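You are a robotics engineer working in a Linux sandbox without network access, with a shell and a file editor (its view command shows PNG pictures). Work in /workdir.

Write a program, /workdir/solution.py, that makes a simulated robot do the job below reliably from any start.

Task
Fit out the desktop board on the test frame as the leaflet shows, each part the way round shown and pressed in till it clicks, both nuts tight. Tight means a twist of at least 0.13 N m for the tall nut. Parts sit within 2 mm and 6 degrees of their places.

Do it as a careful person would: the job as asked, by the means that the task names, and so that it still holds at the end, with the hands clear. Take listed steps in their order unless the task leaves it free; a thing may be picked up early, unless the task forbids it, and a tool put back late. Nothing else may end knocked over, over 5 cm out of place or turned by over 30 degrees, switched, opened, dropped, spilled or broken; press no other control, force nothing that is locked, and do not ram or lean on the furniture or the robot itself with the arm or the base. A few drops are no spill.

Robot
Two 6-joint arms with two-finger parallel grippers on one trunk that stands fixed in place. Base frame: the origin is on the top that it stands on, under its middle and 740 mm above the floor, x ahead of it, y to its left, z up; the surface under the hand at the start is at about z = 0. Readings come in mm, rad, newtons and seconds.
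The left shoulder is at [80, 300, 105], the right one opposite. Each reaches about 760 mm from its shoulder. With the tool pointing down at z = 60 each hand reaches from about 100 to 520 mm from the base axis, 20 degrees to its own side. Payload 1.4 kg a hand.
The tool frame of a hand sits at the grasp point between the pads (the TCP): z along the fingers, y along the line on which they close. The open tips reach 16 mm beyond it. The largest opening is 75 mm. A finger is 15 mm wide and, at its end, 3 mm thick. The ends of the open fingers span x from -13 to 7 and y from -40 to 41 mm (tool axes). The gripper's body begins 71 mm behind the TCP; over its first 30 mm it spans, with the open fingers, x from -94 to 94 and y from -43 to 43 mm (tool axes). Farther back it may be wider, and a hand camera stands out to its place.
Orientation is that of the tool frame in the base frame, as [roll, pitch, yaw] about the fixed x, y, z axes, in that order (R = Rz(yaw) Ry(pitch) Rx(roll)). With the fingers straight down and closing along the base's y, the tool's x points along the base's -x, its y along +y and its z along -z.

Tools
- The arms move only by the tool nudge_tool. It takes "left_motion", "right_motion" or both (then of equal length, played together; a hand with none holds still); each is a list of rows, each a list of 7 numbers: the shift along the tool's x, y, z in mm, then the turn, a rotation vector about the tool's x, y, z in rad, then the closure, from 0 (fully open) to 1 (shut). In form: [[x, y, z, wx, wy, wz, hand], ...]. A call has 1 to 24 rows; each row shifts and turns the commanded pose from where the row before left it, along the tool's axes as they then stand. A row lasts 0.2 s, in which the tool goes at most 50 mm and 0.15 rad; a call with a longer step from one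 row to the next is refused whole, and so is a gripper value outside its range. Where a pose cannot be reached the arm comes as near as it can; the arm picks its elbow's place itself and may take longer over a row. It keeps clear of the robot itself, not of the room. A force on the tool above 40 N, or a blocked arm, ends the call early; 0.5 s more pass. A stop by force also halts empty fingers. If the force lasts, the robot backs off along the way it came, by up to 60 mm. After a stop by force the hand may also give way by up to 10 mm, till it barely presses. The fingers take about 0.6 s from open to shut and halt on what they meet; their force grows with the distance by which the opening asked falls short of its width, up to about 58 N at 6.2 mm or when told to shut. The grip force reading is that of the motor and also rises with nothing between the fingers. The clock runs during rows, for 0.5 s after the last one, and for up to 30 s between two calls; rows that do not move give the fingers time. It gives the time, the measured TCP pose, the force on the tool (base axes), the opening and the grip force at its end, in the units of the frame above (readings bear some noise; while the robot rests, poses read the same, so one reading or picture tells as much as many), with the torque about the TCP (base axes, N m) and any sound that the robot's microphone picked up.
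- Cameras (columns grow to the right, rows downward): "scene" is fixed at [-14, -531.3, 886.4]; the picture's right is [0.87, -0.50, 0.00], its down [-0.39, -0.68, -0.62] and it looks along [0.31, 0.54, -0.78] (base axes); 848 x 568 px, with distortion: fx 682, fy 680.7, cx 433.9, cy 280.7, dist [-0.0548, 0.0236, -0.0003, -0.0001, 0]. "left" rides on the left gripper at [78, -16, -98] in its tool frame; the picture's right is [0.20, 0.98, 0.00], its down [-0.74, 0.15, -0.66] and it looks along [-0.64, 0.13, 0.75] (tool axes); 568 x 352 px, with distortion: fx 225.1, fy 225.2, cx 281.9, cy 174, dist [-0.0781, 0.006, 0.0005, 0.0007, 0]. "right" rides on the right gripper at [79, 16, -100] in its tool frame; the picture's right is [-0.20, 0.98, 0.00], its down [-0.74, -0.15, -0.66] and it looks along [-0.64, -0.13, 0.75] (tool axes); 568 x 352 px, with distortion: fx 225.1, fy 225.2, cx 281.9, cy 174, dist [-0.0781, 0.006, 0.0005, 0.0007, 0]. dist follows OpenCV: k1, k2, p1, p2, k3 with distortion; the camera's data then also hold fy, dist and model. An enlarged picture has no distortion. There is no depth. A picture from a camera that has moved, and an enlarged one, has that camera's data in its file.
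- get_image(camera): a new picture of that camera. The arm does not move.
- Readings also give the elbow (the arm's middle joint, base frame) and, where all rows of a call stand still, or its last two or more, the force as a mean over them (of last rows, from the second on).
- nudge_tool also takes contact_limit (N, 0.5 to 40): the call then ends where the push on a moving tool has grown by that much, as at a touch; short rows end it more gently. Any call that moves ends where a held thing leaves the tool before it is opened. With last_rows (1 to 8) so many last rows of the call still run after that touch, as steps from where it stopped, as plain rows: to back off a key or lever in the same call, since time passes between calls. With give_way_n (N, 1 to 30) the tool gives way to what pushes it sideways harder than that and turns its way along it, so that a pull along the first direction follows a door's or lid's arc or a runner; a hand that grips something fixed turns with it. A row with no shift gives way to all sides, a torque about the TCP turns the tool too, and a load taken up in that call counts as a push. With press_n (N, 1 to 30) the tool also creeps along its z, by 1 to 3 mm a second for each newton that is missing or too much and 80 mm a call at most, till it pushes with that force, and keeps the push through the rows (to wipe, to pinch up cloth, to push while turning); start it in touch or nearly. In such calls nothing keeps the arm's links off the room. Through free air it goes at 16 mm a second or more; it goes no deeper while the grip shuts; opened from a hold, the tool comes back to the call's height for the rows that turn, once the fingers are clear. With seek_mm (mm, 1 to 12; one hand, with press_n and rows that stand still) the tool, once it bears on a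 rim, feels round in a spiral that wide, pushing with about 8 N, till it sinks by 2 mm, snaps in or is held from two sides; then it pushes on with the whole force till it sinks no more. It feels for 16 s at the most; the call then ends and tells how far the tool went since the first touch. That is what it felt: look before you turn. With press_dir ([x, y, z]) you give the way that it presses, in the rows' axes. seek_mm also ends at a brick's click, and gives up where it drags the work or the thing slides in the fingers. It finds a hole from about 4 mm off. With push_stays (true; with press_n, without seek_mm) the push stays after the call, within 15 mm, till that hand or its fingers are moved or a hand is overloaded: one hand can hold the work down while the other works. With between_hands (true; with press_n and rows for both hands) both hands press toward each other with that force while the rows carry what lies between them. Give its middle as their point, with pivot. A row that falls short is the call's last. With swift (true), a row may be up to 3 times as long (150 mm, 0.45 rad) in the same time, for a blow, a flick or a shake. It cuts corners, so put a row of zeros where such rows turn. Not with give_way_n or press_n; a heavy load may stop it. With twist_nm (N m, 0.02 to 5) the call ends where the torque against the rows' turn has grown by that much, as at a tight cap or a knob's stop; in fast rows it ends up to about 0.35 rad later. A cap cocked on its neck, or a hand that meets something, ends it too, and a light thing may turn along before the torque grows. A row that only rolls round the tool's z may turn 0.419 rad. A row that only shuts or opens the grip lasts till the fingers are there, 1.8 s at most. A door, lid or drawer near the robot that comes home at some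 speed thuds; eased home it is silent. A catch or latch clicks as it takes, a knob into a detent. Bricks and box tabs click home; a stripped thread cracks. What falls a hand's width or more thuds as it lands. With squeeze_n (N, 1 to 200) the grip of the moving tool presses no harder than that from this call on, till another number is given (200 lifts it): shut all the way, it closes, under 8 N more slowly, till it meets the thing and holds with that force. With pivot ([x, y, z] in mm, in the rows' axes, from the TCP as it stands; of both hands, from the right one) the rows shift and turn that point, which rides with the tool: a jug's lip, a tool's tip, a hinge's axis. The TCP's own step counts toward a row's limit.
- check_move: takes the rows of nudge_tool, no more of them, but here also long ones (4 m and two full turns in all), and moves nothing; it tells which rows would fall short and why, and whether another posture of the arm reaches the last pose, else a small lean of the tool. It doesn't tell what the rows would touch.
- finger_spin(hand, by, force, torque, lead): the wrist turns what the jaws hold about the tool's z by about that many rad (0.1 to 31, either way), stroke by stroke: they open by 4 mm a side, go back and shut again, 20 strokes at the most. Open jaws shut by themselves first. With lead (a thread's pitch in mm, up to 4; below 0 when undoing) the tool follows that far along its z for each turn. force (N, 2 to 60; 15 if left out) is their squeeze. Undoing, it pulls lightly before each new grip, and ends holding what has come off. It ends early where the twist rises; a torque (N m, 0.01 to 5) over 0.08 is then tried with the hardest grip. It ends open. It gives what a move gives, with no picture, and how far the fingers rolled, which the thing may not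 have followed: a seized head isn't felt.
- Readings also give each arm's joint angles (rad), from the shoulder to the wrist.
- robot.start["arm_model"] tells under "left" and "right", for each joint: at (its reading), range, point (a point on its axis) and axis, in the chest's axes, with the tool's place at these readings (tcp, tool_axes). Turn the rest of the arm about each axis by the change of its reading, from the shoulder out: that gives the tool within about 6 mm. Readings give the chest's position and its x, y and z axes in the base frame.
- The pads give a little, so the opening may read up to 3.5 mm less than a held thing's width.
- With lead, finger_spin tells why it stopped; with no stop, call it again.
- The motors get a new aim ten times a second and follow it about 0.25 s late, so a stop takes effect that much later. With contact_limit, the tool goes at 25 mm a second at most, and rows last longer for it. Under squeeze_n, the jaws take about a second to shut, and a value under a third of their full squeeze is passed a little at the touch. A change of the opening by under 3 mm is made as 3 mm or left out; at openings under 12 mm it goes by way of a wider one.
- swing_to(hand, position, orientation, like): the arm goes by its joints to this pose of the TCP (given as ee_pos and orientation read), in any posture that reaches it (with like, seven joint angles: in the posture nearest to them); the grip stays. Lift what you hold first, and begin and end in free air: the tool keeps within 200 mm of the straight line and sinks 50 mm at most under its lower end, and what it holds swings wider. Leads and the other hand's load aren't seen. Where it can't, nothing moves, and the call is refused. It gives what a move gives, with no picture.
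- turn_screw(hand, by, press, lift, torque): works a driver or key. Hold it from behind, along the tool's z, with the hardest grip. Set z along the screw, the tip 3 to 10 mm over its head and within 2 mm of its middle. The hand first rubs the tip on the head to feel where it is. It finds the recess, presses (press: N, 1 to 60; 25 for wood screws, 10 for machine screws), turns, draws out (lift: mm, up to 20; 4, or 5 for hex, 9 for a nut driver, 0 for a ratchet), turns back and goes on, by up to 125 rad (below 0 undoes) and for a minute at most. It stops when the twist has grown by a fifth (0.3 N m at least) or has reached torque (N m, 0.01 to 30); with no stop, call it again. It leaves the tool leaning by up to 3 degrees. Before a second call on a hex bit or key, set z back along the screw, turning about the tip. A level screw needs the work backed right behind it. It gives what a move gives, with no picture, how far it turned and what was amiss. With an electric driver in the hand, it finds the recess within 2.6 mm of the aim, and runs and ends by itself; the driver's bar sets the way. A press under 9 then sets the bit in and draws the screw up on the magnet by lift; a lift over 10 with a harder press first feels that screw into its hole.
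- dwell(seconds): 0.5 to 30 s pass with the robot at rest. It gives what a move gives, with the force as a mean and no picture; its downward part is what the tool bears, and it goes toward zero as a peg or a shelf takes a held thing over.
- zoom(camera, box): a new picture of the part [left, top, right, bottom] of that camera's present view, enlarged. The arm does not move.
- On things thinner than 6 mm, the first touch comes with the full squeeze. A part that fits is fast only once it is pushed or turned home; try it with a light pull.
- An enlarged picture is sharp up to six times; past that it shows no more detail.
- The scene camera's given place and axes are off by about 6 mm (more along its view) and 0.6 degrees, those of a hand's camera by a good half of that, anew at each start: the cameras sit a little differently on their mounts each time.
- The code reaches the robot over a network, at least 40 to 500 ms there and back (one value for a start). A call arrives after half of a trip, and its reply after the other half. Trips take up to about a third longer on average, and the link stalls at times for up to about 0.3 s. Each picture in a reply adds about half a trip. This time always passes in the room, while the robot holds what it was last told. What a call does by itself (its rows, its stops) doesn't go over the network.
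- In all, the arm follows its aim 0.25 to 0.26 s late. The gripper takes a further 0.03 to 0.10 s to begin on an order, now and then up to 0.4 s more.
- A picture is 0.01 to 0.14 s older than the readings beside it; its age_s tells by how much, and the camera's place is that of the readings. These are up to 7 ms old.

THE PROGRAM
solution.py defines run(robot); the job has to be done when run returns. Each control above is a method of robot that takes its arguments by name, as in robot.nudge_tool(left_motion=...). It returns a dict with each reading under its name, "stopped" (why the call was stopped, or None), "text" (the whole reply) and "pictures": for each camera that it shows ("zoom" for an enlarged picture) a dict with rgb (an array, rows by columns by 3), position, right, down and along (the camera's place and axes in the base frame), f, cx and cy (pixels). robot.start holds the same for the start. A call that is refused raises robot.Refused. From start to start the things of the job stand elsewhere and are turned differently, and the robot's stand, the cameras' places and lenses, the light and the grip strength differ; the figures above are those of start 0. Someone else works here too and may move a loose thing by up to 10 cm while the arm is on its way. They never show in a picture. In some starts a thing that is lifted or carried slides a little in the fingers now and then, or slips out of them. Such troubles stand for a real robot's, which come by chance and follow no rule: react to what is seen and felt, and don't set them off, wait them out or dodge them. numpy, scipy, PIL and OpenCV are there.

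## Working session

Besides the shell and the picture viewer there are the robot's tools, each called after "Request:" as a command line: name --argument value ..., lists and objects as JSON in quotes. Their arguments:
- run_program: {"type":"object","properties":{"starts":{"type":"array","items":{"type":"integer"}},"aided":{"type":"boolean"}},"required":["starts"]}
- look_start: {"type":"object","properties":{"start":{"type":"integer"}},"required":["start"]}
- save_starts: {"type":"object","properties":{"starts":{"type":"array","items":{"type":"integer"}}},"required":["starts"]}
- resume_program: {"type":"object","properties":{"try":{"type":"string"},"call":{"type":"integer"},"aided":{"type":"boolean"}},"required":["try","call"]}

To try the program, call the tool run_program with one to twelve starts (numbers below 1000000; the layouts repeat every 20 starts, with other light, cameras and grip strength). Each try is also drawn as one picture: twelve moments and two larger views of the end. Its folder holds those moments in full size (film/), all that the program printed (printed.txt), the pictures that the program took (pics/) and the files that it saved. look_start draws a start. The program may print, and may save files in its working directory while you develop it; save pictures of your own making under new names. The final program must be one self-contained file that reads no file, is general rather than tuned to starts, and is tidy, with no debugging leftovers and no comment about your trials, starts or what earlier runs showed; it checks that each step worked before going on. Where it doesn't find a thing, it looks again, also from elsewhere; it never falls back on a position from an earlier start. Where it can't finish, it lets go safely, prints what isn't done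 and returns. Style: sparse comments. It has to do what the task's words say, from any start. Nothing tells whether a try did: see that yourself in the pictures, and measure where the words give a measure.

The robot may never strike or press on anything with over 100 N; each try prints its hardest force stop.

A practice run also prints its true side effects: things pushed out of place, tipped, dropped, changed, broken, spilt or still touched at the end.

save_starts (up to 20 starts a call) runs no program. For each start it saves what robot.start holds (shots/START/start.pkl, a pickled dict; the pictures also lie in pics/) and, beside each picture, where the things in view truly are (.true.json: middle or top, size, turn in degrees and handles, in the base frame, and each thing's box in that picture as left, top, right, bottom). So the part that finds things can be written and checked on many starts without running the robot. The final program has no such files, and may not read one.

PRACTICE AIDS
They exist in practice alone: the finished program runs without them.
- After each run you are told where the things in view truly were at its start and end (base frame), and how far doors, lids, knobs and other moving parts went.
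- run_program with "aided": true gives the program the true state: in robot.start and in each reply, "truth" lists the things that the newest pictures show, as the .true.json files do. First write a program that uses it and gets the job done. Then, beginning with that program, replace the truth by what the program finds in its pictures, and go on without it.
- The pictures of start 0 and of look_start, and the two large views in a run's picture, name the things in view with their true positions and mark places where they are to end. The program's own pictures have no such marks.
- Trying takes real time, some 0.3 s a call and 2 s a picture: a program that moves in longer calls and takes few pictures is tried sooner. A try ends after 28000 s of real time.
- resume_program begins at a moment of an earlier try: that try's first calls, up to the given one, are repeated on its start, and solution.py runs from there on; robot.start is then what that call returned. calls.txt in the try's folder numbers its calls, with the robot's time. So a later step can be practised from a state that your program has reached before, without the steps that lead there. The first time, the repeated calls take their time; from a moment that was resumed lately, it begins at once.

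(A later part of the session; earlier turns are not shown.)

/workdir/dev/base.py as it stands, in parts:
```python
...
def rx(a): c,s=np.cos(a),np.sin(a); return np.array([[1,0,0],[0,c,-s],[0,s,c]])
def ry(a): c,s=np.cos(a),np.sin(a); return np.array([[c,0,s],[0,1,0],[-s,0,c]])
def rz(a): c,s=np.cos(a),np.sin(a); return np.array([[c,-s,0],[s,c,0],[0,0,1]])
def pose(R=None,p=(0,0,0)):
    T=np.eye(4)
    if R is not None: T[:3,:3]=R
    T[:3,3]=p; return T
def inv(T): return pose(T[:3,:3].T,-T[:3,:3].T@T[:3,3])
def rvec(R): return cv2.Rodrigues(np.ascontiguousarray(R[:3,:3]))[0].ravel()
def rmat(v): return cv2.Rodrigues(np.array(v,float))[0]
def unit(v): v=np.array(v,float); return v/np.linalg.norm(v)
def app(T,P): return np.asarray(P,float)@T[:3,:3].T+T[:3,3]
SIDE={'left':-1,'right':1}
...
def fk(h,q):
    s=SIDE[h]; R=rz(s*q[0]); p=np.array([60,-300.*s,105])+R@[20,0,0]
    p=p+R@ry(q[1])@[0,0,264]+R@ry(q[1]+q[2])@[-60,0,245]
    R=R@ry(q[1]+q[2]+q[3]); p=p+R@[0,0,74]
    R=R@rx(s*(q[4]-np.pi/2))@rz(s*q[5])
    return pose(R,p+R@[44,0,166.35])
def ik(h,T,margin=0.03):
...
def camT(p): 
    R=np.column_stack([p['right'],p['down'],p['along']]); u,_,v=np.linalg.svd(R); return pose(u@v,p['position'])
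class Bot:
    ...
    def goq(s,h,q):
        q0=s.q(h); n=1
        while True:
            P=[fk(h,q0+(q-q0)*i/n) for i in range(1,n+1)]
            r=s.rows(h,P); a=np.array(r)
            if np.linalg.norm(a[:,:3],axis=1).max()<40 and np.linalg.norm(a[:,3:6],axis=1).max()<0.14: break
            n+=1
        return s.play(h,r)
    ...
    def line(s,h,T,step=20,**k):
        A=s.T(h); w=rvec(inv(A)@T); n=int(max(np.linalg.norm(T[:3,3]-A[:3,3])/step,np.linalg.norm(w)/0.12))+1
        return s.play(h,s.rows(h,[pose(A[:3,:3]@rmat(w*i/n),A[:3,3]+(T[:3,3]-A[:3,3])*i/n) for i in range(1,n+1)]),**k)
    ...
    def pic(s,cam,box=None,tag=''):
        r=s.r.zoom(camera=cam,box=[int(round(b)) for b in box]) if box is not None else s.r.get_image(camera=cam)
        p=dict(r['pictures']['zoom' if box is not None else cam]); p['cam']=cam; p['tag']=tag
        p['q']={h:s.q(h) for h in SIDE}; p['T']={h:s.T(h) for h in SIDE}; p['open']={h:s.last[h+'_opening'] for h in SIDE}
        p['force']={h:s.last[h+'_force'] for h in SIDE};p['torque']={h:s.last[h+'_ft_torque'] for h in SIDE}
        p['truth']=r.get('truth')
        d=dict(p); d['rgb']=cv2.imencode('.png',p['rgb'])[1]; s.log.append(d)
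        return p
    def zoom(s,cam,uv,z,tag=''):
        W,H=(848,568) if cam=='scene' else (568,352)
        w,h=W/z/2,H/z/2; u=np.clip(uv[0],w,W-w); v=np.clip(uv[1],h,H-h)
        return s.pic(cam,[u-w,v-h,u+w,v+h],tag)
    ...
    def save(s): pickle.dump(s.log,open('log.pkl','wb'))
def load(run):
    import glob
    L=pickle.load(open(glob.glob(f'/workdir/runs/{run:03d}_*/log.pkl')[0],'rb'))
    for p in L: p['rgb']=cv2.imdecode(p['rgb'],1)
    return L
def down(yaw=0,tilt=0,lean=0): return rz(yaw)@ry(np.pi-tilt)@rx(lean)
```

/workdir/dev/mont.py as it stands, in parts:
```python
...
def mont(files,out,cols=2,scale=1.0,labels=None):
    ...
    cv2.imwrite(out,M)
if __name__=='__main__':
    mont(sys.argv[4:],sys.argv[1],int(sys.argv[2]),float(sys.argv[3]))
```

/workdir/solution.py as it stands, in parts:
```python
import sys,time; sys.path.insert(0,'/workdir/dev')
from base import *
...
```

View /tmp/a.png

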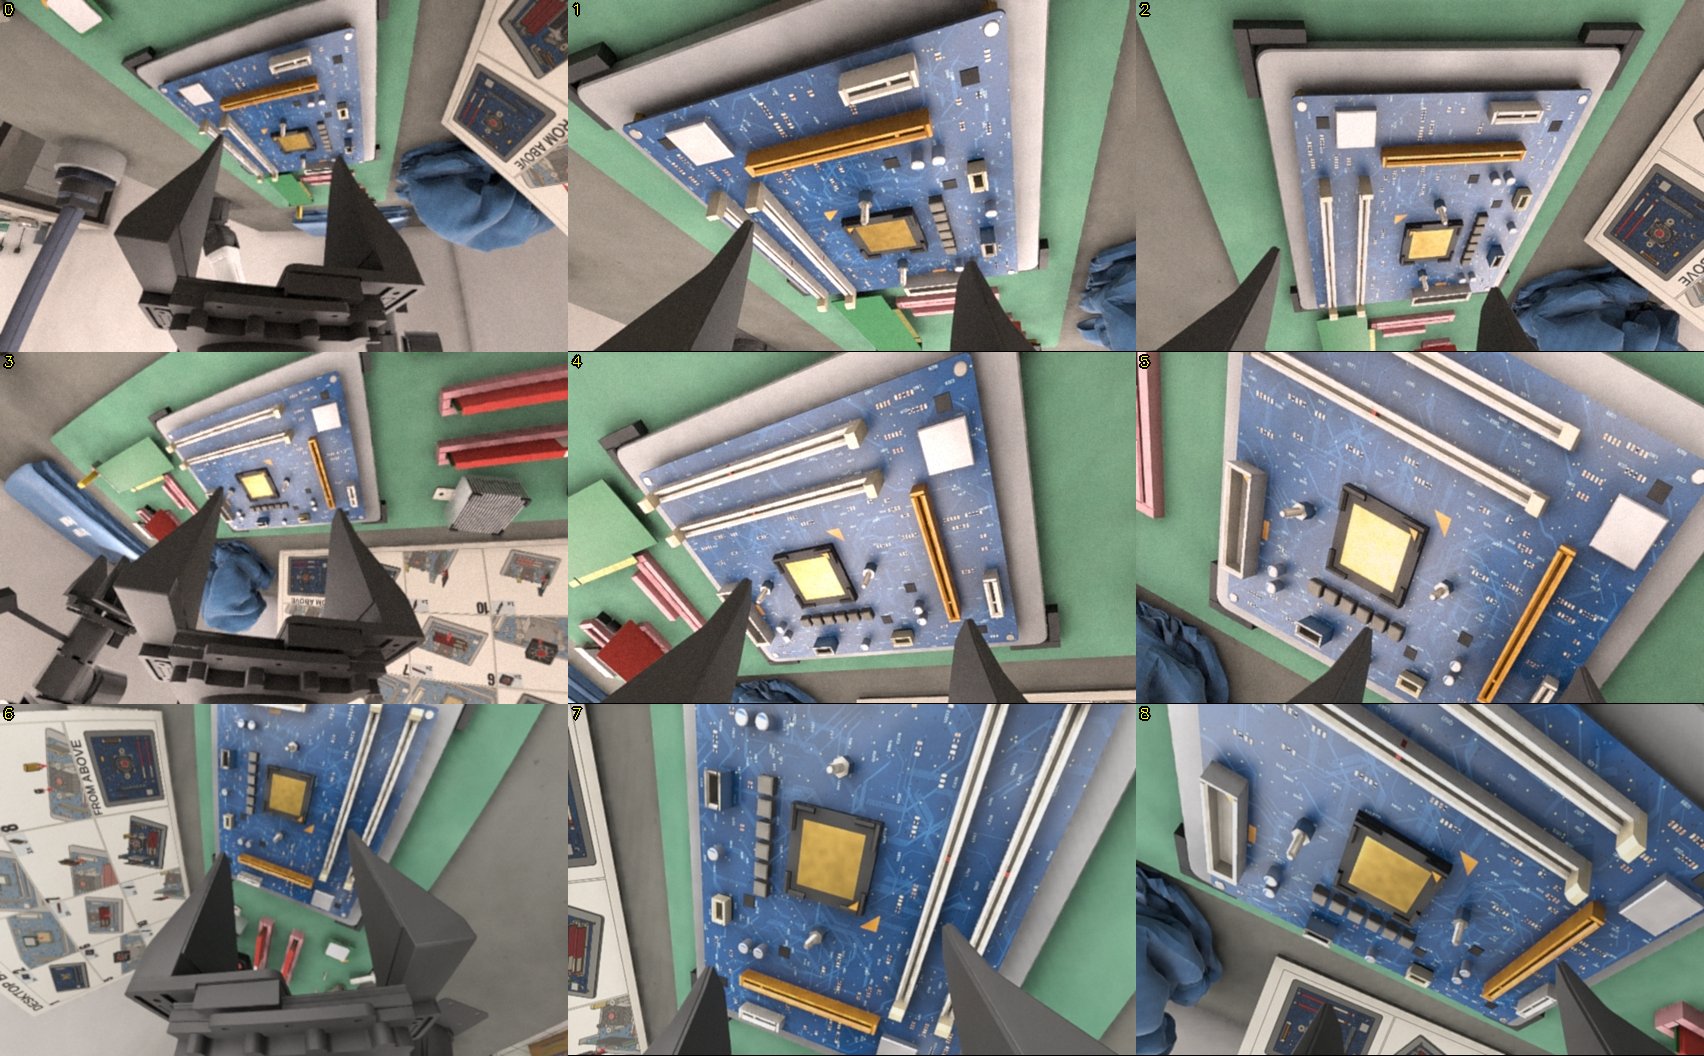

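```bash
cd /workdir; cat > dev/sfm.py <<'EOF'
import sys; sys.path.insert(0,'/workdir/dev')
from base import *
from scipy.optimize import least_squares
def undist(p):
    if 'dist' in p and p.get('dist') is not None:
        K=np.array([[p['f'],0,p['cx']],[0,p['fy'],p['cy']],[0,0,1]]); K2=K.copy(); K2[1,1]=p['f']
        return cv2.undistort(p['rgb'],K,np.array(p['dist']),None,K2),K2
    return p['rgb'],np.array([[p['f'],0,p['cx']],[0,p['f'],p['cy']],[0,0,1]])
def ortho(im,K,C,z,x0,x1,y0,y1,s):
    # picture up = +x, right = -y
    A=np.array([[0,-1/s,x1],[-1/s,0,y1],[0,0,z],[0,0,1]])
    H=K@inv(C)[:3]@A; sz=(int((y1-y0)*s),int((x1-x0)*s))
    return cv2.warpPerspective(im,H,sz,flags=cv2.WARP_INVERSE_MAP|cv2.INTER_CUBIC),H,A
def proj(K,C,P): c=app(inv(C),P); return c[:,:2]/c[:,2:]*K[0,0]+K[:2,2]
if __name__=='__main__':
    L=load(4); Z=22; S=5; box=(355-90,355+90,-106,106)
    V=[]
    for i,p in enumerate(L):
        if 'dist' in p: continue
        im,K=undist(p); V.append(dict(i=i,im=im,K=K,C=camT(p),cam=p['cam']))
    sift=cv2.SIFT_create(4000,contrastThreshold=0.015)
    def feats(v):
        o,H,A=ortho(v['im'],v['K'],v['C'],Z,box[0]-15,box[1]+15,box[2]-15,box[3]+15,4)
        g=cv2.createCLAHE(3,(8,8)).apply(o[...,0]); k,d=sift.detectAndCompute(g,None)
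        P=np.array([a.pt for a in k]); P=np.c_[P,np.ones(len(P))]; u=P@H.T
        return (P@A.T)[:,:3],u[:,:2]/u[:,2:],d
    ref=[v for v in V if v['cam']=='scene'][0]; PW,_,D=feats(ref)
    for v in V:
        for it in range(2):
            P,u,d=feats(v); m=cv2.BFMatcher().knnMatch(d,D,2)
            m=[a for a,b in m if a.distance<.85*b.distance and np.linalg.norm(P[a.queryIdx]-PW[a.trainIdx])<30]
            X=PW[[a.trainIdx for a in m]]; U=u[[a.queryIdx for a in m]]
            H,inl=cv2.findHomography(P[[a.queryIdx for a in m]][:,:2],X[:,:2],cv2.RANSAC,0.6); inl=inl.ravel()>0
            f=lambda x:(proj(v['K'],v['C']@pose(rmat(x[3:]),x[:3]),X[inl])-U[inl]).ravel()
            r=least_squares(f,np.zeros(6),loss='soft_l1',x_scale=[1,1,1,.005,.005,.005]); v['C']=v['C']@pose(rmat(r.x[3:]),r.x[:3])
        print(v['i'],v['cam'],inl.sum(),np.sqrt(np.mean(r.fun**2)).round(2),end=' | ')
    pickle.dump(V,open('/tmp/V4.pkl','wb'))
    st=[]
    for v in V:
        o,H,A=ortho(v['im'],v['K'],v['C'],Z,355-105,355+105,-122,122,7); st.append(o)
    cv2.imwrite('/tmp/a.png',st[[v['i'] for v in V].index(31)][...,::-1])
EOF
python3 dev/sfm.py
```

```text
1 left 29 0.4 | 3 left 5 9.9 | 5 left 44 0.45 | 7 left 5 8.45 | 9 left 11 0.24 | 11 left 59 0.48 | 13 left 37 0.47 | 15 left 51 0.36 | 17 left 16 0.44 | 19 left 49 0.4 | 21 left 115 0.42 | 23 left 132 0.41 | 25 left 103 0.36 | 27 left 64 0.35 | 29 right 87 0.26 | 31 right 195 0.36 | 33 right 52 0.3 | 35 right 69 0.31 | 37 right 151 0.36 | 39 right 6 0.77 | 41 right 129 0.3 | 43 right 113 0.3 | 45 right 83 0.33 | 47 right 34 0.28 | 49 right 104 0.28 | 51 right 114 0.3 | 53 right 14 0.33 | 55 right 32 0.39 | 56 scene 4000 0.0 | 57 scene 236 0.57 | 58 scene 288 0.58 | 59 scene 270 0.57 | 60 scene 316 0.55 | 
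```

```bash
cd /workdir; cat > dev/sfm2.py <<'EOF'
import sys; sys.path.insert(0,'/workdir/dev')
from sfm import *
from scipy.sparse import lil_matrix
L=load(4); V=pickle.load(open('/tmp/V4.pkl','rb')); Z=22
V=[v for v in V if v['i'] not in (3,7,39,9,53)]
box=(355-100,355+100,-116,116); S=5
def orth(v):
    o,H,A=ortho(v['im'],v['K'],v['C'],Z,*box,S); g=o[...,0].astype(np.float32)
    m=ortho(np.full(v['im'].shape[:2],255,np.uint8),v['K'],v['C'],Z,*box,S)[0]>250
    b=cv2.GaussianBlur(o,(0,0),5).astype(float); m&=b[...,2]>1.25*b[...,0]
    return cv2.GaussianBlur(g,(0,0),1)-cv2.GaussianBlur(g,(0,0),4),m,H,A
for rep in range(2):
  O=[orth(v) for v in V]
  st=np.array([np.where(o[1],o[0]/o[0][o[1]].std(),np.nan) for o in O]); ref=np.nan_to_num(np.nanmedian(st,0)).astype(np.float32)
  ok=cv2.erode((np.mean([o[1] for o in O],0)>.4).astype(np.uint8),np.ones((15,15)))
  pts=cv2.goodFeaturesToTrack(ref,500,0.02,14,mask=ok).reshape(-1,2).astype(int); A=O[0][3]
  obs=[]
  for k,(g,m,H,_) in enumerate(O):
    for j,(x,y) in enumerate(pts):
        if min(x,y)<16 or x>g.shape[1]-17 or y>g.shape[0]-17 or not m[y-8:y+9,x-8:x+9].all(): continue
        c=cv2.matchTemplate(g[y-14:y+15,x-14:x+15],ref[y-9:y+10,x-9:x+10],cv2.TM_CCOEFF_NORMED)
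        a,b=np.unravel_index(c.argmax(),c.shape)
        if c[a,b]<.75 or min(a,b)==0 or max(a,b)==10: continue
        dx=.5*(c[a,b-1]-c[a,b+1])/(c[a,b-1]-2*c[a,b]+c[a,b+1]); dy=.5*(c[a-1,b]-c[a+1,b])/(c[a-1,b]-2*c[a,b]+c[a+1,b])
        u=H@[x+b-5+dx,y+a-5+dy,1]; obs.append((k,j,*(u[:2]/u[2])))
  obs=np.array(obs); ki=obs[:,0].astype(int); ji=obs[:,1].astype(int)
  X0=(np.c_[pts,np.ones(len(pts))]@A.T)[:,:3]; n=len(V)
  def un(x): return [v['C']@pose(rmat(x[6*k+3:6*k+6]/200),x[6*k:6*k+3]) for k,v in enumerate(V)],X0+np.c_[x[6*n:].reshape(-1,2),np.zeros(len(X0))]
  def f(x):
    C,X=un(x); r=np.zeros((len(obs),2))
    for k,v in enumerate(V): r[ki==k]=proj(v['K'],C[k],X[ji[ki==k]])-obs[ki==k,2:]
    return np.r_[r.ravel(),x[6*n:]*0.005]
  Sp=lil_matrix((2*len(obs)+2*len(X0),6*n+2*len(X0)))
  for o in range(len(obs)): Sp[2*o:2*o+2,6*ki[o]:6*ki[o]+6]=1; Sp[2*o:2*o+2,6*n+2*ji[o]:6*n+2*ji[o]+2]=1
  for o in range(2*len(X0)): Sp[2*len(obs)+o,6*n+o]=1
  r=least_squares(f,np.zeros(Sp.shape[1]),jac_sparsity=Sp,loss='soft_l1',f_scale=.3,max_nfev=40,x_scale='jac')
  C,X=un(r.x); print(len(obs),np.median(abs(r.fun[:2*len(obs)])))
  for v,c in zip(V,C): v['C']=c
for v in V:
    D=camT(L[v['i']]); print(v['i'],v['cam'],v['C'][:3,3]-D[:3,3],np.degrees(rvec(v['C']@inv(D))))
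pickle.dump(V,open('dev/V4.pkl','wb'))
st=np.array([ortho(v['im'],v['K'],v['C'],Z,355-110,355+110,-128,128,6.5)[0] for v in V if v['i'] in (31,)])
cv2.imwrite('/tmp/a.png',st[0][...,::-1])
EOF
python3 dev/sfm2.py 2>&1 | grep -v -i warn
```

```text
  st=np.array([np.where(o[1],o[0]/o[0][o[1]].std(),np.nan) for o in O]); ref=np.nan_to_num(np.nanmedian(st,0)).astype(np.float32)
4233 0.056910129856333924
4586 0.05612068243560486
1 left [-4.63 18.36 -4.45] [2.19 3.01 3.22]
5 left [-6.35 16.35 -0.24] [2.48 2.43 3.37]
11 left [-8.61 13.91 -0.12] [2.13 2.39 3.17]
13 left [-7.18 15.28 -5.06] [1.5  1.69 3.02]
15 left [-11.88   4.47   1.29] [1.3  2.3  3.35]
17 left [-14.16   2.98  -2.71] [1.24 1.61 3.15]
19 left [-13.17   4.01  -0.31] [0.54 2.69 3.08]
21 left [-5.66 -1.01  2.75] [1.11 2.36 3.34]
23 left [-3.59 -0.32  0.21] [0.84 2.61 3.4 ]
25 left [-5.05 -2.21 -1.76] [0.63 1.84 3.38]
27 left [-6.28 -2.2  -7.2 ] [0.41 0.9  2.85]
29 right [ 1.92  1.99 -5.63] [-0.83  1.04  0.75]
31 right [ 2.35  2.65 -6.02] [-1.22  1.02  0.8 ]
33 right [ 3.26 -1.14 -5.62] [-0.6   0.96  0.66]
35 right [ 3.18 -0.43 -4.8 ] [-1.2   0.87  0.94]
37 right [ 3.12 -2.08 -4.75] [-0.88  0.8   0.89]
41 right [ 2.16 -4.54 -4.89] [-1.07  0.75  0.96]
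43 right [ 2.57 -5.49 -7.08] [-0.66  0.65  0.56]
45 right [ 2.13 -6.26 -7.22] [-0.74  0.65  0.65]
47 right [ 0.12 -8.06 -8.85] [-1.26  0.53  0.92]
49 right [  0.54  -5.96 -10.04] [-0.72  0.62  0.44]
51 right [ 0.33 -5.52 -8.26] [-0.7   0.54  0.46]
55 right [ -0.78  -8.22 -10.22] [-1.27  0.52  0.75]
56 scene [-2.52 -2.91 -0.04] [ 0.04 -0.33  0.29]
57 scene [-2.22 -1.8   1.15] [-0.04 -0.3   0.29]
58 scene [-2.24 -2.03  0.42] [-0.   -0.31  0.3 ]
59 scene [-2.56 -2.44  0.6 ] [ 0.   -0.32  0.29]
60 scene [-2.54 -2.93  0.22] [ 0.04 -0.33  0.3 ]
```

```bash
cd /workdir; cat > dev/cal0.py <<'EOF'
import sys; sys.path.insert(0,'/workdir/dev')
from sfm import *
L=load(4); V=pickle.load(open('dev/V4.pkl','rb'))
def grav(h,q):
    # rough gravity torque per joint (N m)
    def U(q):
        s=SIDE[h]; e=264*np.cos(q[1]); w=e+(ry(q[1]+q[2])@[-60,0,245])[2]; T=fk(h,q)
        return 9.81e-3*(1.2*e*.5+1.0*(e+w)/2+0.5*w+0.8*(app(T,[-40,0,-110])[2]-105))
    return np.array([(U(q+d)-U(q-d))/2e-4 for d in np.eye(6)*1e-4])
for h in SIDE:
    W=[v for v in V if v['cam']==h]; Q=[L[v['i']]['q'][h] for v in W]
    M=[inv(fk(h,q))@camT(L[v['i']]) for q,v in zip(Q,W)]; G=np.array([grav(h,q) for q in Q])
    if h=='left': print(G)
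    for name,use in (('off',[1,0,0]),('off+sag',[1,1,0]),('off+sag+play',[1,1,1])):
        def f(x,full=True):
            r=[]
            for q,v,m,g in zip(Q,W,M,G):
                qq=q+x[:6]*.03-x[19:25]*.01*g*use[1]-x[25:31]*.01*np.tanh(g/.03)*use[2]
                C=pose(rmat(x[15:18]*.01),x[12:15]*5)@fk(h,qq)@m@pose(rmat(x[9:12]*.005),x[6:9]*2)
                Ct=v['C'].copy(); Ct[:3,3]=(Ct[:3,3]-[355,0,22])*(1+.01*x[18])+[355,0,22]
                r+=[*(C[:3,3]-Ct[:3,3])/.5,*np.degrees(rvec(C@inv(Ct)))/.15]
            return np.r_[r,x] if full else np.array(r).reshape(-1,6)*[.5,.5,.5,.15,.15,.15]
        r=least_squares(f,np.zeros(31)); x=r.x; e=f(x,False)
        print(h,name,'rms',np.sqrt((e**2).mean(0)),'off deg',np.degrees(x[:6]*.03),'sag',np.degrees(x[19:25]*.01),'play',np.degrees(x[25:31]*.01),'cam',x[6:9]*2,np.degrees(x[9:12]*.005),'base',x[12:15]*5,np.degrees(x[15:18]*.01),x[18].round(2))
    print(e)
EOF
python3 dev/cal0.py
```

```text
[[ 0.   -7.39 -4.54 -0.09 -0.16 -0.  ]
 [ 0.   -7.69 -4.5  -0.05 -0.14  0.  ]
 [ 0.   -7.6  -4.55 -0.12 -0.1   0.  ]
 [ 0.   -5.36 -4.8  -0.39  0.11 -0.01]
 [ 0.   -6.32 -4.65 -0.22 -0.09  0.01]
 [ 0.   -4.97 -4.64 -0.29  0.01  0.  ]
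 [ 0.   -5.61 -4.84 -0.4  -0.09  0.01]
 [ 0.   -7.68 -4.56 -0.11 -0.16  0.01]
 [ 0.   -6.72 -4.77 -0.32 -0.16  0.01]
 [ 0.   -5.17 -4.78 -0.33 -0.06  0.01]
 [ 0.   -5.78 -4.8  -0.37  0.1   0.01]]
left off rms [0.5  0.45 0.56 0.08 0.1  0.12] off deg [-0.53  0.41  0.79  1.1  -0.21  2.99] sag [0. 0. 0. 0. 0. 0.] play [0. 0. 0. 0. 0. 0.] cam [ 1.24  0.09 -8.99] [ 0.11 -0.18 -0.32] base [ 2.41  2.26 -9.98] [ 0.52 -0.75 -0.07] -1.0
left off+sag rms [0.47 0.43 0.52 0.09 0.09 0.11] off deg [-0.58  0.64  0.93  1.08 -0.24  2.96] sag [ 0.    0.   -0.01  0.09  0.92 -0.05] play [0. 0. 0. 0. 0. 0.] cam [ 1.25 -0.21 -8.77] [ 0.09 -0.19 -0.32] base [ 2.85  1.51 -8.64] [ 0.27 -1.01 -0.1 ] -0.94
left off+sag+play rms [0.42 0.42 0.52 0.1  0.09 0.09] off deg [-0.65  0.67  0.91  0.89 -0.3   2.91] sag [-0.    0.02  0.01  0.15  0.34 -0.  ] play [-0.    0.08  0.1   0.14  0.19 -0.09] cam [ 1.21 -0.46 -8.53] [ 0.09 -0.19 -0.32] base [ 3.3   0.73 -7.37] [ 0.04 -1.27 -0.13] -0.9
[[-0.33 -0.25  0.17 -0.04 -0.13 -0.14]
 [-0.74 -0.53 -0.19 -0.01 -0.   -0.13]
 [ 0.25  0.43 -0.14  0.01 -0.01  0.14]
 [-0.38  0.3  -0.1   0.03 -0.1  -0.01]
 [ 0.04  0.05 -0.34  0.   -0.02 -0.  ]
 [ 0.75  0.54  1.42 -0.28  0.23  0.08]
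 [ 0.38  0.16 -0.7   0.   -0.04  0.02]
 [ 0.2   0.54 -0.11  0.04  0.06  0.11]
 [-0.45 -0.56  0.44  0.01 -0.03 -0.11]
 [-0.12 -0.61 -0.11  0.14 -0.05 -0.02]
 [ 0.36 -0.07 -0.26  0.05  0.07  0.09]]
right off rms [0.28 0.25 0.22 0.03 0.06 0.1 ] off deg [ 0.14 -0.   -0.16  1.28 -0.26 -0.48] sag [0. 0. 0. 0. 0. 0.] play [0. 0. 0. 0. 0. 0.] cam [-2.17  3.56  1.31] [-0.22  0.1   0.21] base [  2.39  -2.53 -11.2 ] [-0.37 -0.03  0.15] -0.37
right off+sag rms [0.26 0.24 0.2  0.03 0.03 0.07] off deg [ 0.1   0.37 -0.58  1.16 -0.28 -0.49] sag [ 0.   -0.01  0.11  0.05  0.85 -0.04] play [0. 0. 0. 0. 0. 0.] cam [-2.19  3.06  1.71] [-0.2   0.1   0.21] base [ 2.63 -2.2  -9.34] [-0.14 -0.3   0.16] -0.32
right off+sag+play rms [0.26 0.21 0.21 0.04 0.04 0.05] off deg [ 0.07  0.43 -0.5   1.06 -0.29 -0.49] sag [ 0.    0.    0.11  0.11  0.31 -0.  ] play [-0.    0.05 -0.06  0.12  0.15 -0.02] cam [-2.2   2.88  1.89] [-0.2   0.1   0.21] base [ 2.99 -1.75 -8.72] [ 0.01 -0.48  0.18] -0.31
[[ 0.18 -0.12 -0.18  0.01  0.02  0.02]
 [ 0.11 -0.51  0.06  0.02 -0.03 -0.04]
 [ 0.03  0.22  0.53 -0.   -0.01  0.08]
 [-0.5  -0.06 -0.05 -0.06 -0.04  0.06]
 [ 0.15 -0.08 -0.29  0.06  0.08 -0.03]
 [ 0.33  0.    0.1  -0.05 -0.05 -0.09]
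 [ 0.05  0.02 -0.1   0.04  0.    0.02]
 [ 0.21  0.44  0.04 -0.06 -0.04 -0.02]
 [ 0.05  0.    0.11 -0.   -0.03 -0.06]
 [ 0.08 -0.03 -0.12  0.05  0.05  0.  ]
 [-0.15  0.02 -0.19  0.    0.01  0.06]
 [-0.56  0.11  0.17  0.03  0.03  0.03]]
```

```bash
cd /workdir
cat > dev/o1.py <<'EOF'
import sys; sys.path.insert(0,'/workdir/dev')
from sfm import *
V=pickle.load(open('dev/V4.pkl','rb')); S=6.5; bx=(355-110,355+110,-128,128)
for v in V: print(v['i'],v['C'][:3,3]-[355,0,22],end=' ')
st=[]
for v in V:
    o=ortho(v['im'],v['K'],v['C'],22,*bx,S)[0].astype(np.float16)
    m=ortho(np.full(v['im'].shape[:2],255,np.uint8),v['K'],v['C'],22,*bx,S)[0]>250
    st.append((o,m))
o=np.zeros_like(st[0][0])
for i in (56,57,58,59,60,45,23,31):
    a,m=st[[v['i'] for v in V].index(i)]; o[m]=a[m]
o=np.ascontiguousarray(o.astype(np.uint8)[...,::-1])
for k in range(-120,121,10):
    u=int((128-k)*S); cv2.line(o,(u,0),(u,12),(0,255,255)); cv2.putText(o,str(k),(u-12,26),0,.45,(0,255,255))
    v=int((110-k)*S); cv2.line(o,(0,v),(12,v),(0,255,255)); cv2.putText(o,str(k),(14,v+4),0,.45,(0,255,255))
    for j in range(-120,121,10): cv2.circle(o,(u,int((110-j)*S)),1,(0,0,255),-1)
cv2.imwrite('/tmp/a.png',o)
EOF
python3 dev/o1.py
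```

```text
1 [ 71.67 201.06 144.35] 5 [ -1.15 170.75 152.96] 11 [-12.31 167.61 178.28] 13 [-94.48 132.18 158.14] 15 [-132.58  126.87  207.79] 17 [-184.36  130.38  224.59] 19 [-124.67  127.51  160.79] 21 [-73.26  65.69 192.75] 23 [-78.79  24.28 209.61] 25 [-134.75   21.89  222.84] 27 [-154.88  -55.2   143.  ] 29 [  -0.48 -163.81  216.87] 31 [-61.15 -82.65 198.18] 33 [ -44.24 -211.14  178.68] 35 [-106.92 -168.53  145.7 ] 37 [ -87.48 -134.58  171.75] 41 [-146.04  -29.94  144.41] 43 [-132.33 -115.89  179.22] 45 [-155.17 -116.36  192.08] 47 [-179.58  -24.56  109.35] 49 [-149.56 -100.86  193.16] 51 [-66.37 -18.22 269.34] 55 [-181.78  -17.22  118.98] 56 [-371.52 -534.21  864.36] 57 [-371.22 -533.1   865.55] 58 [-371.24 -533.33  864.82] 59 [-371.56 -533.74  865.  ] 60 [-371.54 -534.23  864.62] 
```

View /tmp/a.png

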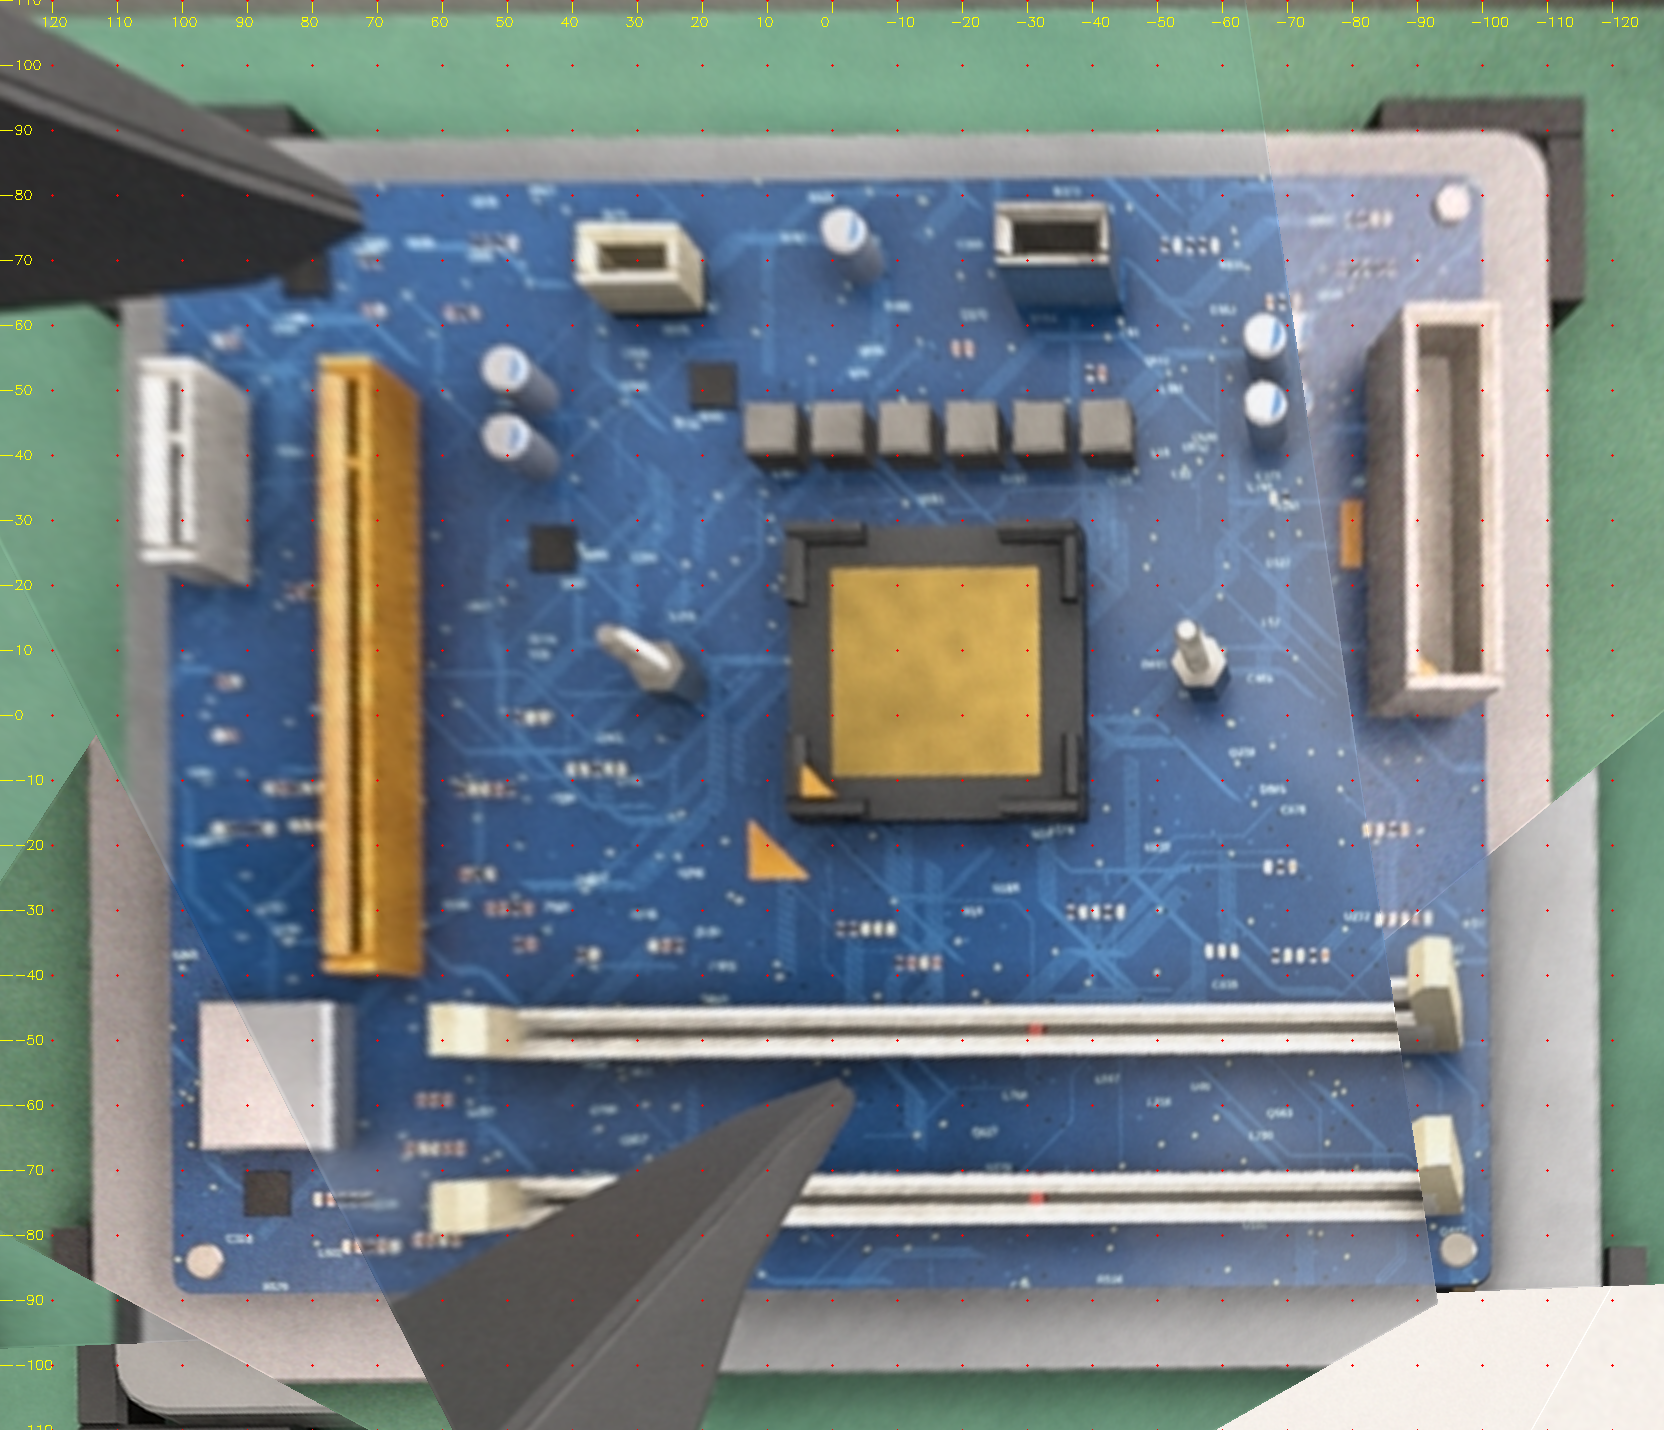

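```bash
cd /workdir; cat >> dev/base.py <<'EOF'
OFF0={'left':np.radians([-0.53,0.41,0.79,1.1,-0.21,2.99]),'right':np.radians([0.14,0,-0.16,1.28,-0.26,-0.48])}
CAM0={'left':pose(rmat(np.radians([.11,-.18,-.32])),[1.24,.09,-8.99]),'right':pose(rmat(np.radians([-.22,.1,.21])),[-2.17,3.56,1.31])}
def aim(b,h,P,z,tag='',cal=False):
    C=fk(h,b.q(h)+OFF0[h])@b.mount[h]@CAM0[h] if cal else b.T(h)@b.mount[h]
    c=app(inv(C),P); uv=cv2.projectPoints(c[None],np.zeros(3),np.zeros(3),np.array([[225.1,0,281.9],[0,225.2,174],[0,0,1]]),np.array([-0.0781,0.006,0.0005,0.0007,0]))[0].ravel()
    if c[2]<50 or not(15<uv[0]<553 and 10<uv[1]<200): return None
    return b.zoom(h,uv,z,tag)
def lookpose(b,h,P,R,d,off=(0,-0.35)):
    C=R@b.mount[h][:3,:3]; ray=unit([off[0],off[1],1])
    c=np.array(P)-C@ray*d
    return pose(R,c-R@b.mount[h][:3,3])
def views(b,h,P,n,rng,d=(170,220),zmin=100):
    s=SIDE[h]; L=[]; az=np.arctan2(P[1]+300*s,P[0]-60)
    while len(L)<300:
        R=rz(az)@ry(np.pi-rng.uniform(-0.7,0.8))@rx(rng.uniform(-.6,.6))@rz(rng.uniform(-1.9,1.9))
        T=lookpose(b,h,P,R,rng.uniform(*d),(rng.uniform(-.3,.3),rng.uniform(-.55,-.25)))
        q=ik(h,T,0.1); C=T@b.mount[h]
        if q is None: continue
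        G=app(T,[[0,40,16],[0,-40,16],[-94,43,-71],[-94,-43,-71],[100,0,-90],[-44,0,-240]])
        if G[:,2].min()<zmin-15 or G[:,0].max()>505 or G[:,0].min()<130 or (G[:,1]*s).max()>130: continue
        L.append((unit(C[:3,3]-P),T,q))
    S=[max(L,key=lambda a:a[0][2])]
    while len(S)<n: S.append(max(L,key=lambda a:min(np.linalg.norm(a[0]-c[0]) for c in S)))
    return [a[1] for a in sorted(S,key=lambda a:a[2][5])]
def safego(b,h,T):
    q0=b.q(h); q=ik(h,T); m=(q0+q)/2
    def low(a,c): return min(app(fk(h,a+(c-a)*t),[[0,40,16],[0,-40,16],[-94,43,-71],[-94,-43,-71],[100,0,-90]])[:,2].min() for t in np.linspace(0,1,12))
    if low(q0,q)<80:
        m=m+[0,-.25,0,0,0,0]; b.goq(h,m)
    b.goq(h,q)
EOF
cat > solution.py <<'EOF'
import sys,time; sys.path.insert(0,'/workdir/dev')
from base import *
def run(robot):
    b=Bot(robot); B=np.array([355,0,32.]); t=time.time()
    rng=np.random.default_rng(1)
    G={'left':[(B+[20,40,0],5,[((8,-16,3),4.5),((67,26,6),6),((37,93,6),6),((35,68,6),5),((-20,68,6),5),((-58,52,8),5),((8,24,10),6)],B),
               (np.array([240,230,15.]),5,[((260,175,18),5),((234,278,15),5),((206,213,14),5),((260,250,15),5)],None),
               (np.array([345,250,20.]),4,[((345,200,25),4),((345,300,25),4)],None),
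               (np.array([427,275,20.]),5,[((437,224,25),3),((417,329,16),4)],None)],
       'right':[(B+[20,-50,0],5,[((8,-16,3),4.5),((67,-36,6),6),((30,-90,8),4),((-58,-88,8),5),((-58,-30,4),5),((67,26,6),6),((8,-56,10),6)],B),
               (np.array([415,-300,20.]),7,[((413,-250,36),3.5),((439,-353,14),4),((387,-282,14),6),((420,-315,14),4)],None),
               (np.array([310,-240,20.]),6,[((298,-250,18),3),((298,-170,18),3),((285,-315,32),4),((380,-160,15),3),((300,-245,15),6)],None)]}
    for h in ('left','right'):
        s=SIDE[h]
        b.line(h,pose(down(0,0.3),[400,-300*s,170]))
        for g,(P,n,tg,o) in enumerate(G[h]):
            for k,T in enumerate(views(b,h,P,n,rng)):
                safego(b,h,T); tag=f'{h}{g}.{k}'
                b.pic(h,tag=tag); aim(b,h,P,1.7,tag,True)
                for j,(X,z) in enumerate(tg): aim(b,h,np.array(X)+(0 if o is None else o),z,tag+f'.{j}',True)
        safego(b,h,pose(down(0,0.3),[330,-380*s,200]))
        print(h,time.time()-t)
    b.save(); print(time.time()-t)
EOF
```

```text
(no output)
```

Request:
run_program --starts '[0]'

```text
start 0: the program ran to its end; ended at 247 s after 283 calls; force stops 0; side effects: none; picture: runs/005_start0/film.png
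truly, at the start (base frame, mm): desktop processor middle [260.0, 175.0, 18.0], turned -90.0 degrees; finned cooler middle [437.0, 224.0, 25.0], turned -105.0 degrees; tall nut middle [234.0, 278.0, 15.0], turned 146.0 degrees; tall nut middle [206.0, 213.0, 14.0], turned 144.0 degrees; cooler fan middle [417.0, 329.0, 16.0], turned 103.0 degrees; red memory stick middle [370.0, 250.0, 24.0], turned -90.0 degrees; red memory stick middle [320.0, 250.0, 24.0], turned -90.0 degrees; graphics card middle [298.0, -214.0, 18.0], turned -90.0 degrees; red test card middle [413.0, -250.0, 36.0], turned -90.0 degrees; power module middle [439.0, -353.0, 14.0], turned -85.0 degrees; beeper middle [387.0, -282.0, 14.0], turned -78.0 degrees; yellow boot stick middle [285.0, -315.0, 32.0], turned -90.0 degrees; rumpled work t-shirt middle [592.0, -207.0, 44.0], its own corners (two of the hem, then the upper outer ends) [[498.0, -215.0, 3.0], [602.0, -189.0, 2.0], [511.0, -336.0, 12.0], [523.0, -148.0, 1.0]], the middle of its top edge [702.0, -239.0, 5.0], 12% lying open; desktop leaflet middle [625.0, 147.0, 133.0], turned -89.0 degrees; folded work t-shirt middle [394.0, -589.0, 29.0], turned -89.0 degrees; folded work t-shirt middle [411.0, -584.0, 9.0], turned -91.0 degrees
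truly, at the end (base frame, mm): desktop processor middle [260.0, 175.0, 18.0], turned -90.0 degrees; finned cooler middle [437.0, 224.0, 25.0], turned -105.0 degrees; tall nut middle [234.0, 278.0, 15.0], turned 146.0 degrees; tall nut middle [206.0, 213.0, 14.0], turned 144.0 degrees; cooler fan middle [417.0, 329.0, 16.0], turned 103.0 degrees; red memory stick middle [370.0, 250.0, 24.0], turned -90.0 degrees; red memory stick middle [320.0, 250.0, 24.0], turned -90.0 degrees; graphics card middle [298.0, -214.0, 18.0], turned -90.0 degrees; red test card middle [413.0, -250.0, 36.0], turned -90.0 degrees; power module middle [439.0, -353.0, 14.0], turned -85.0 degrees; beeper middle [387.0, -282.0, 14.0], turned -78.0 degrees; yellow boot stick middle [285.0, -315.0, 32.0], turned -90.0 degrees; folded work t-shirt middle [394.0, -589.0, 29.0], turned -89.0 degrees; folded work t-shirt middle [411.0, -584.0, 9.0], turned -91.0 degrees; rumpled work t-shirt middle [592.0, -207.0, 44.0], its own corners (two of the hem, then the upper outer ends) [[498.0, -215.0, 3.0], [602.0, -189.0, 2.0], [511.0, -336.0, 12.0], [523.0, -148.0, 1.0]], the middle of its top edge [702.0, -239.0, 5.0], 12% lying open; desktop leaflet middle [625.0, 147.0, 133.0], turned -89.0 degrees
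left 117.99967813491821
right 238.64159893989563
238.83192110061646
```

```bash
cd /workdir; cat > dev/show.py <<'EOF'
import sys,re; sys.path.insert(0,'/workdir/dev')
from base import *; from mont import mont
L=load(int(sys.argv[1])); I=[]
for pat in sys.argv[4:]:
    I+=[i for i,p in enumerate(L) if re.fullmatch(pat,p['tag'])]
mont([L[i]['rgb'][...,::-1] for i in I],'/tmp/a.png',int(sys.argv[2]),float(sys.argv[3]),[f"{i} {L[i]['tag']}" for i in I])
EOF
python3 dev/show.py 5 3 1 'left0\.[023]\.[0123]'
```

```text
(no output)
```

View /tmp/a.png

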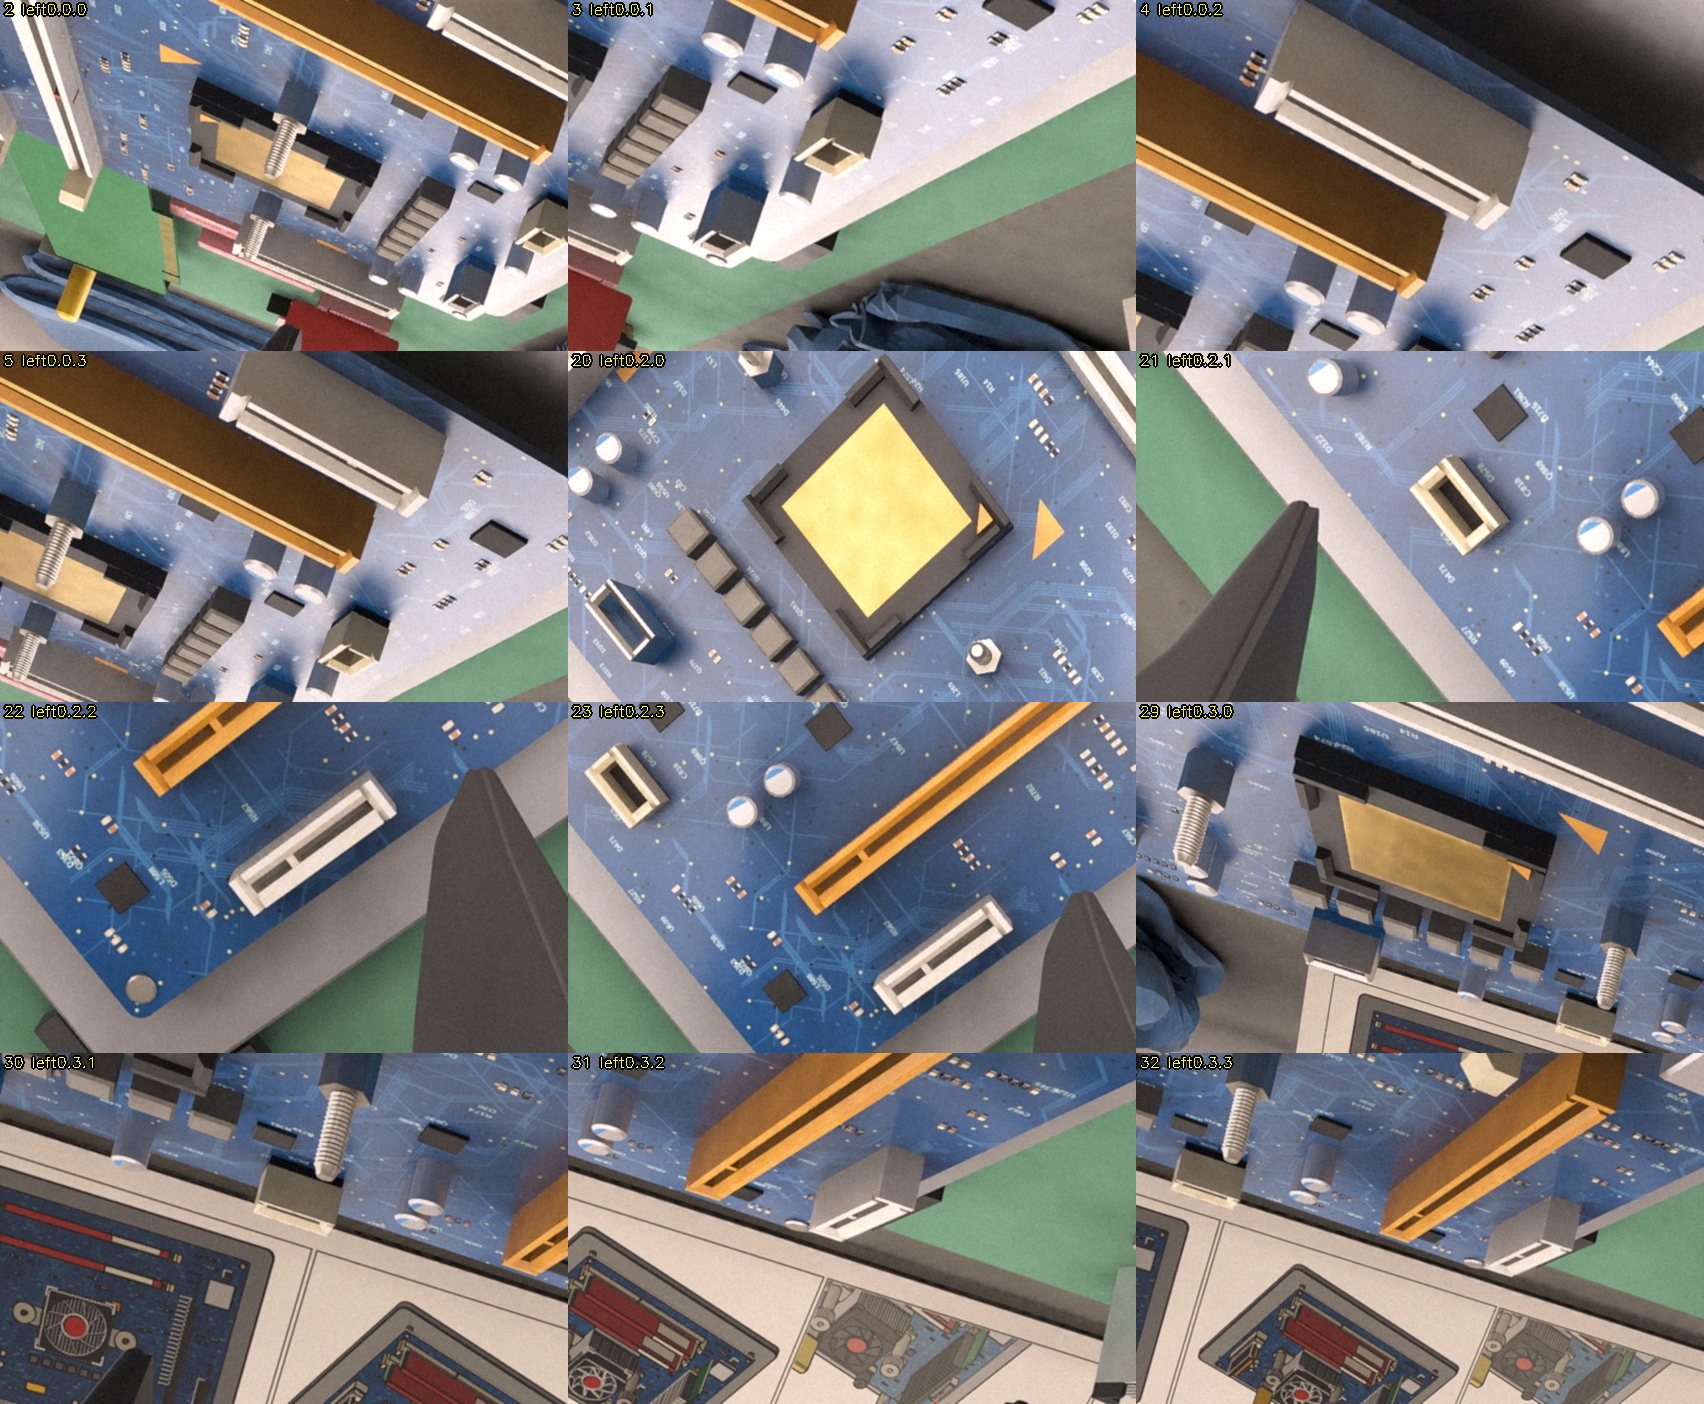

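```bash
cd /workdir; python3 dev/show.py 5 3 1 'right0\.[123]\.[123]'; cp /tmp/a.png /tmp/b.png;  python3 dev/show.py 5 3 1 'right1\.[1246]\.[012]'
```

```text
(no output)
```

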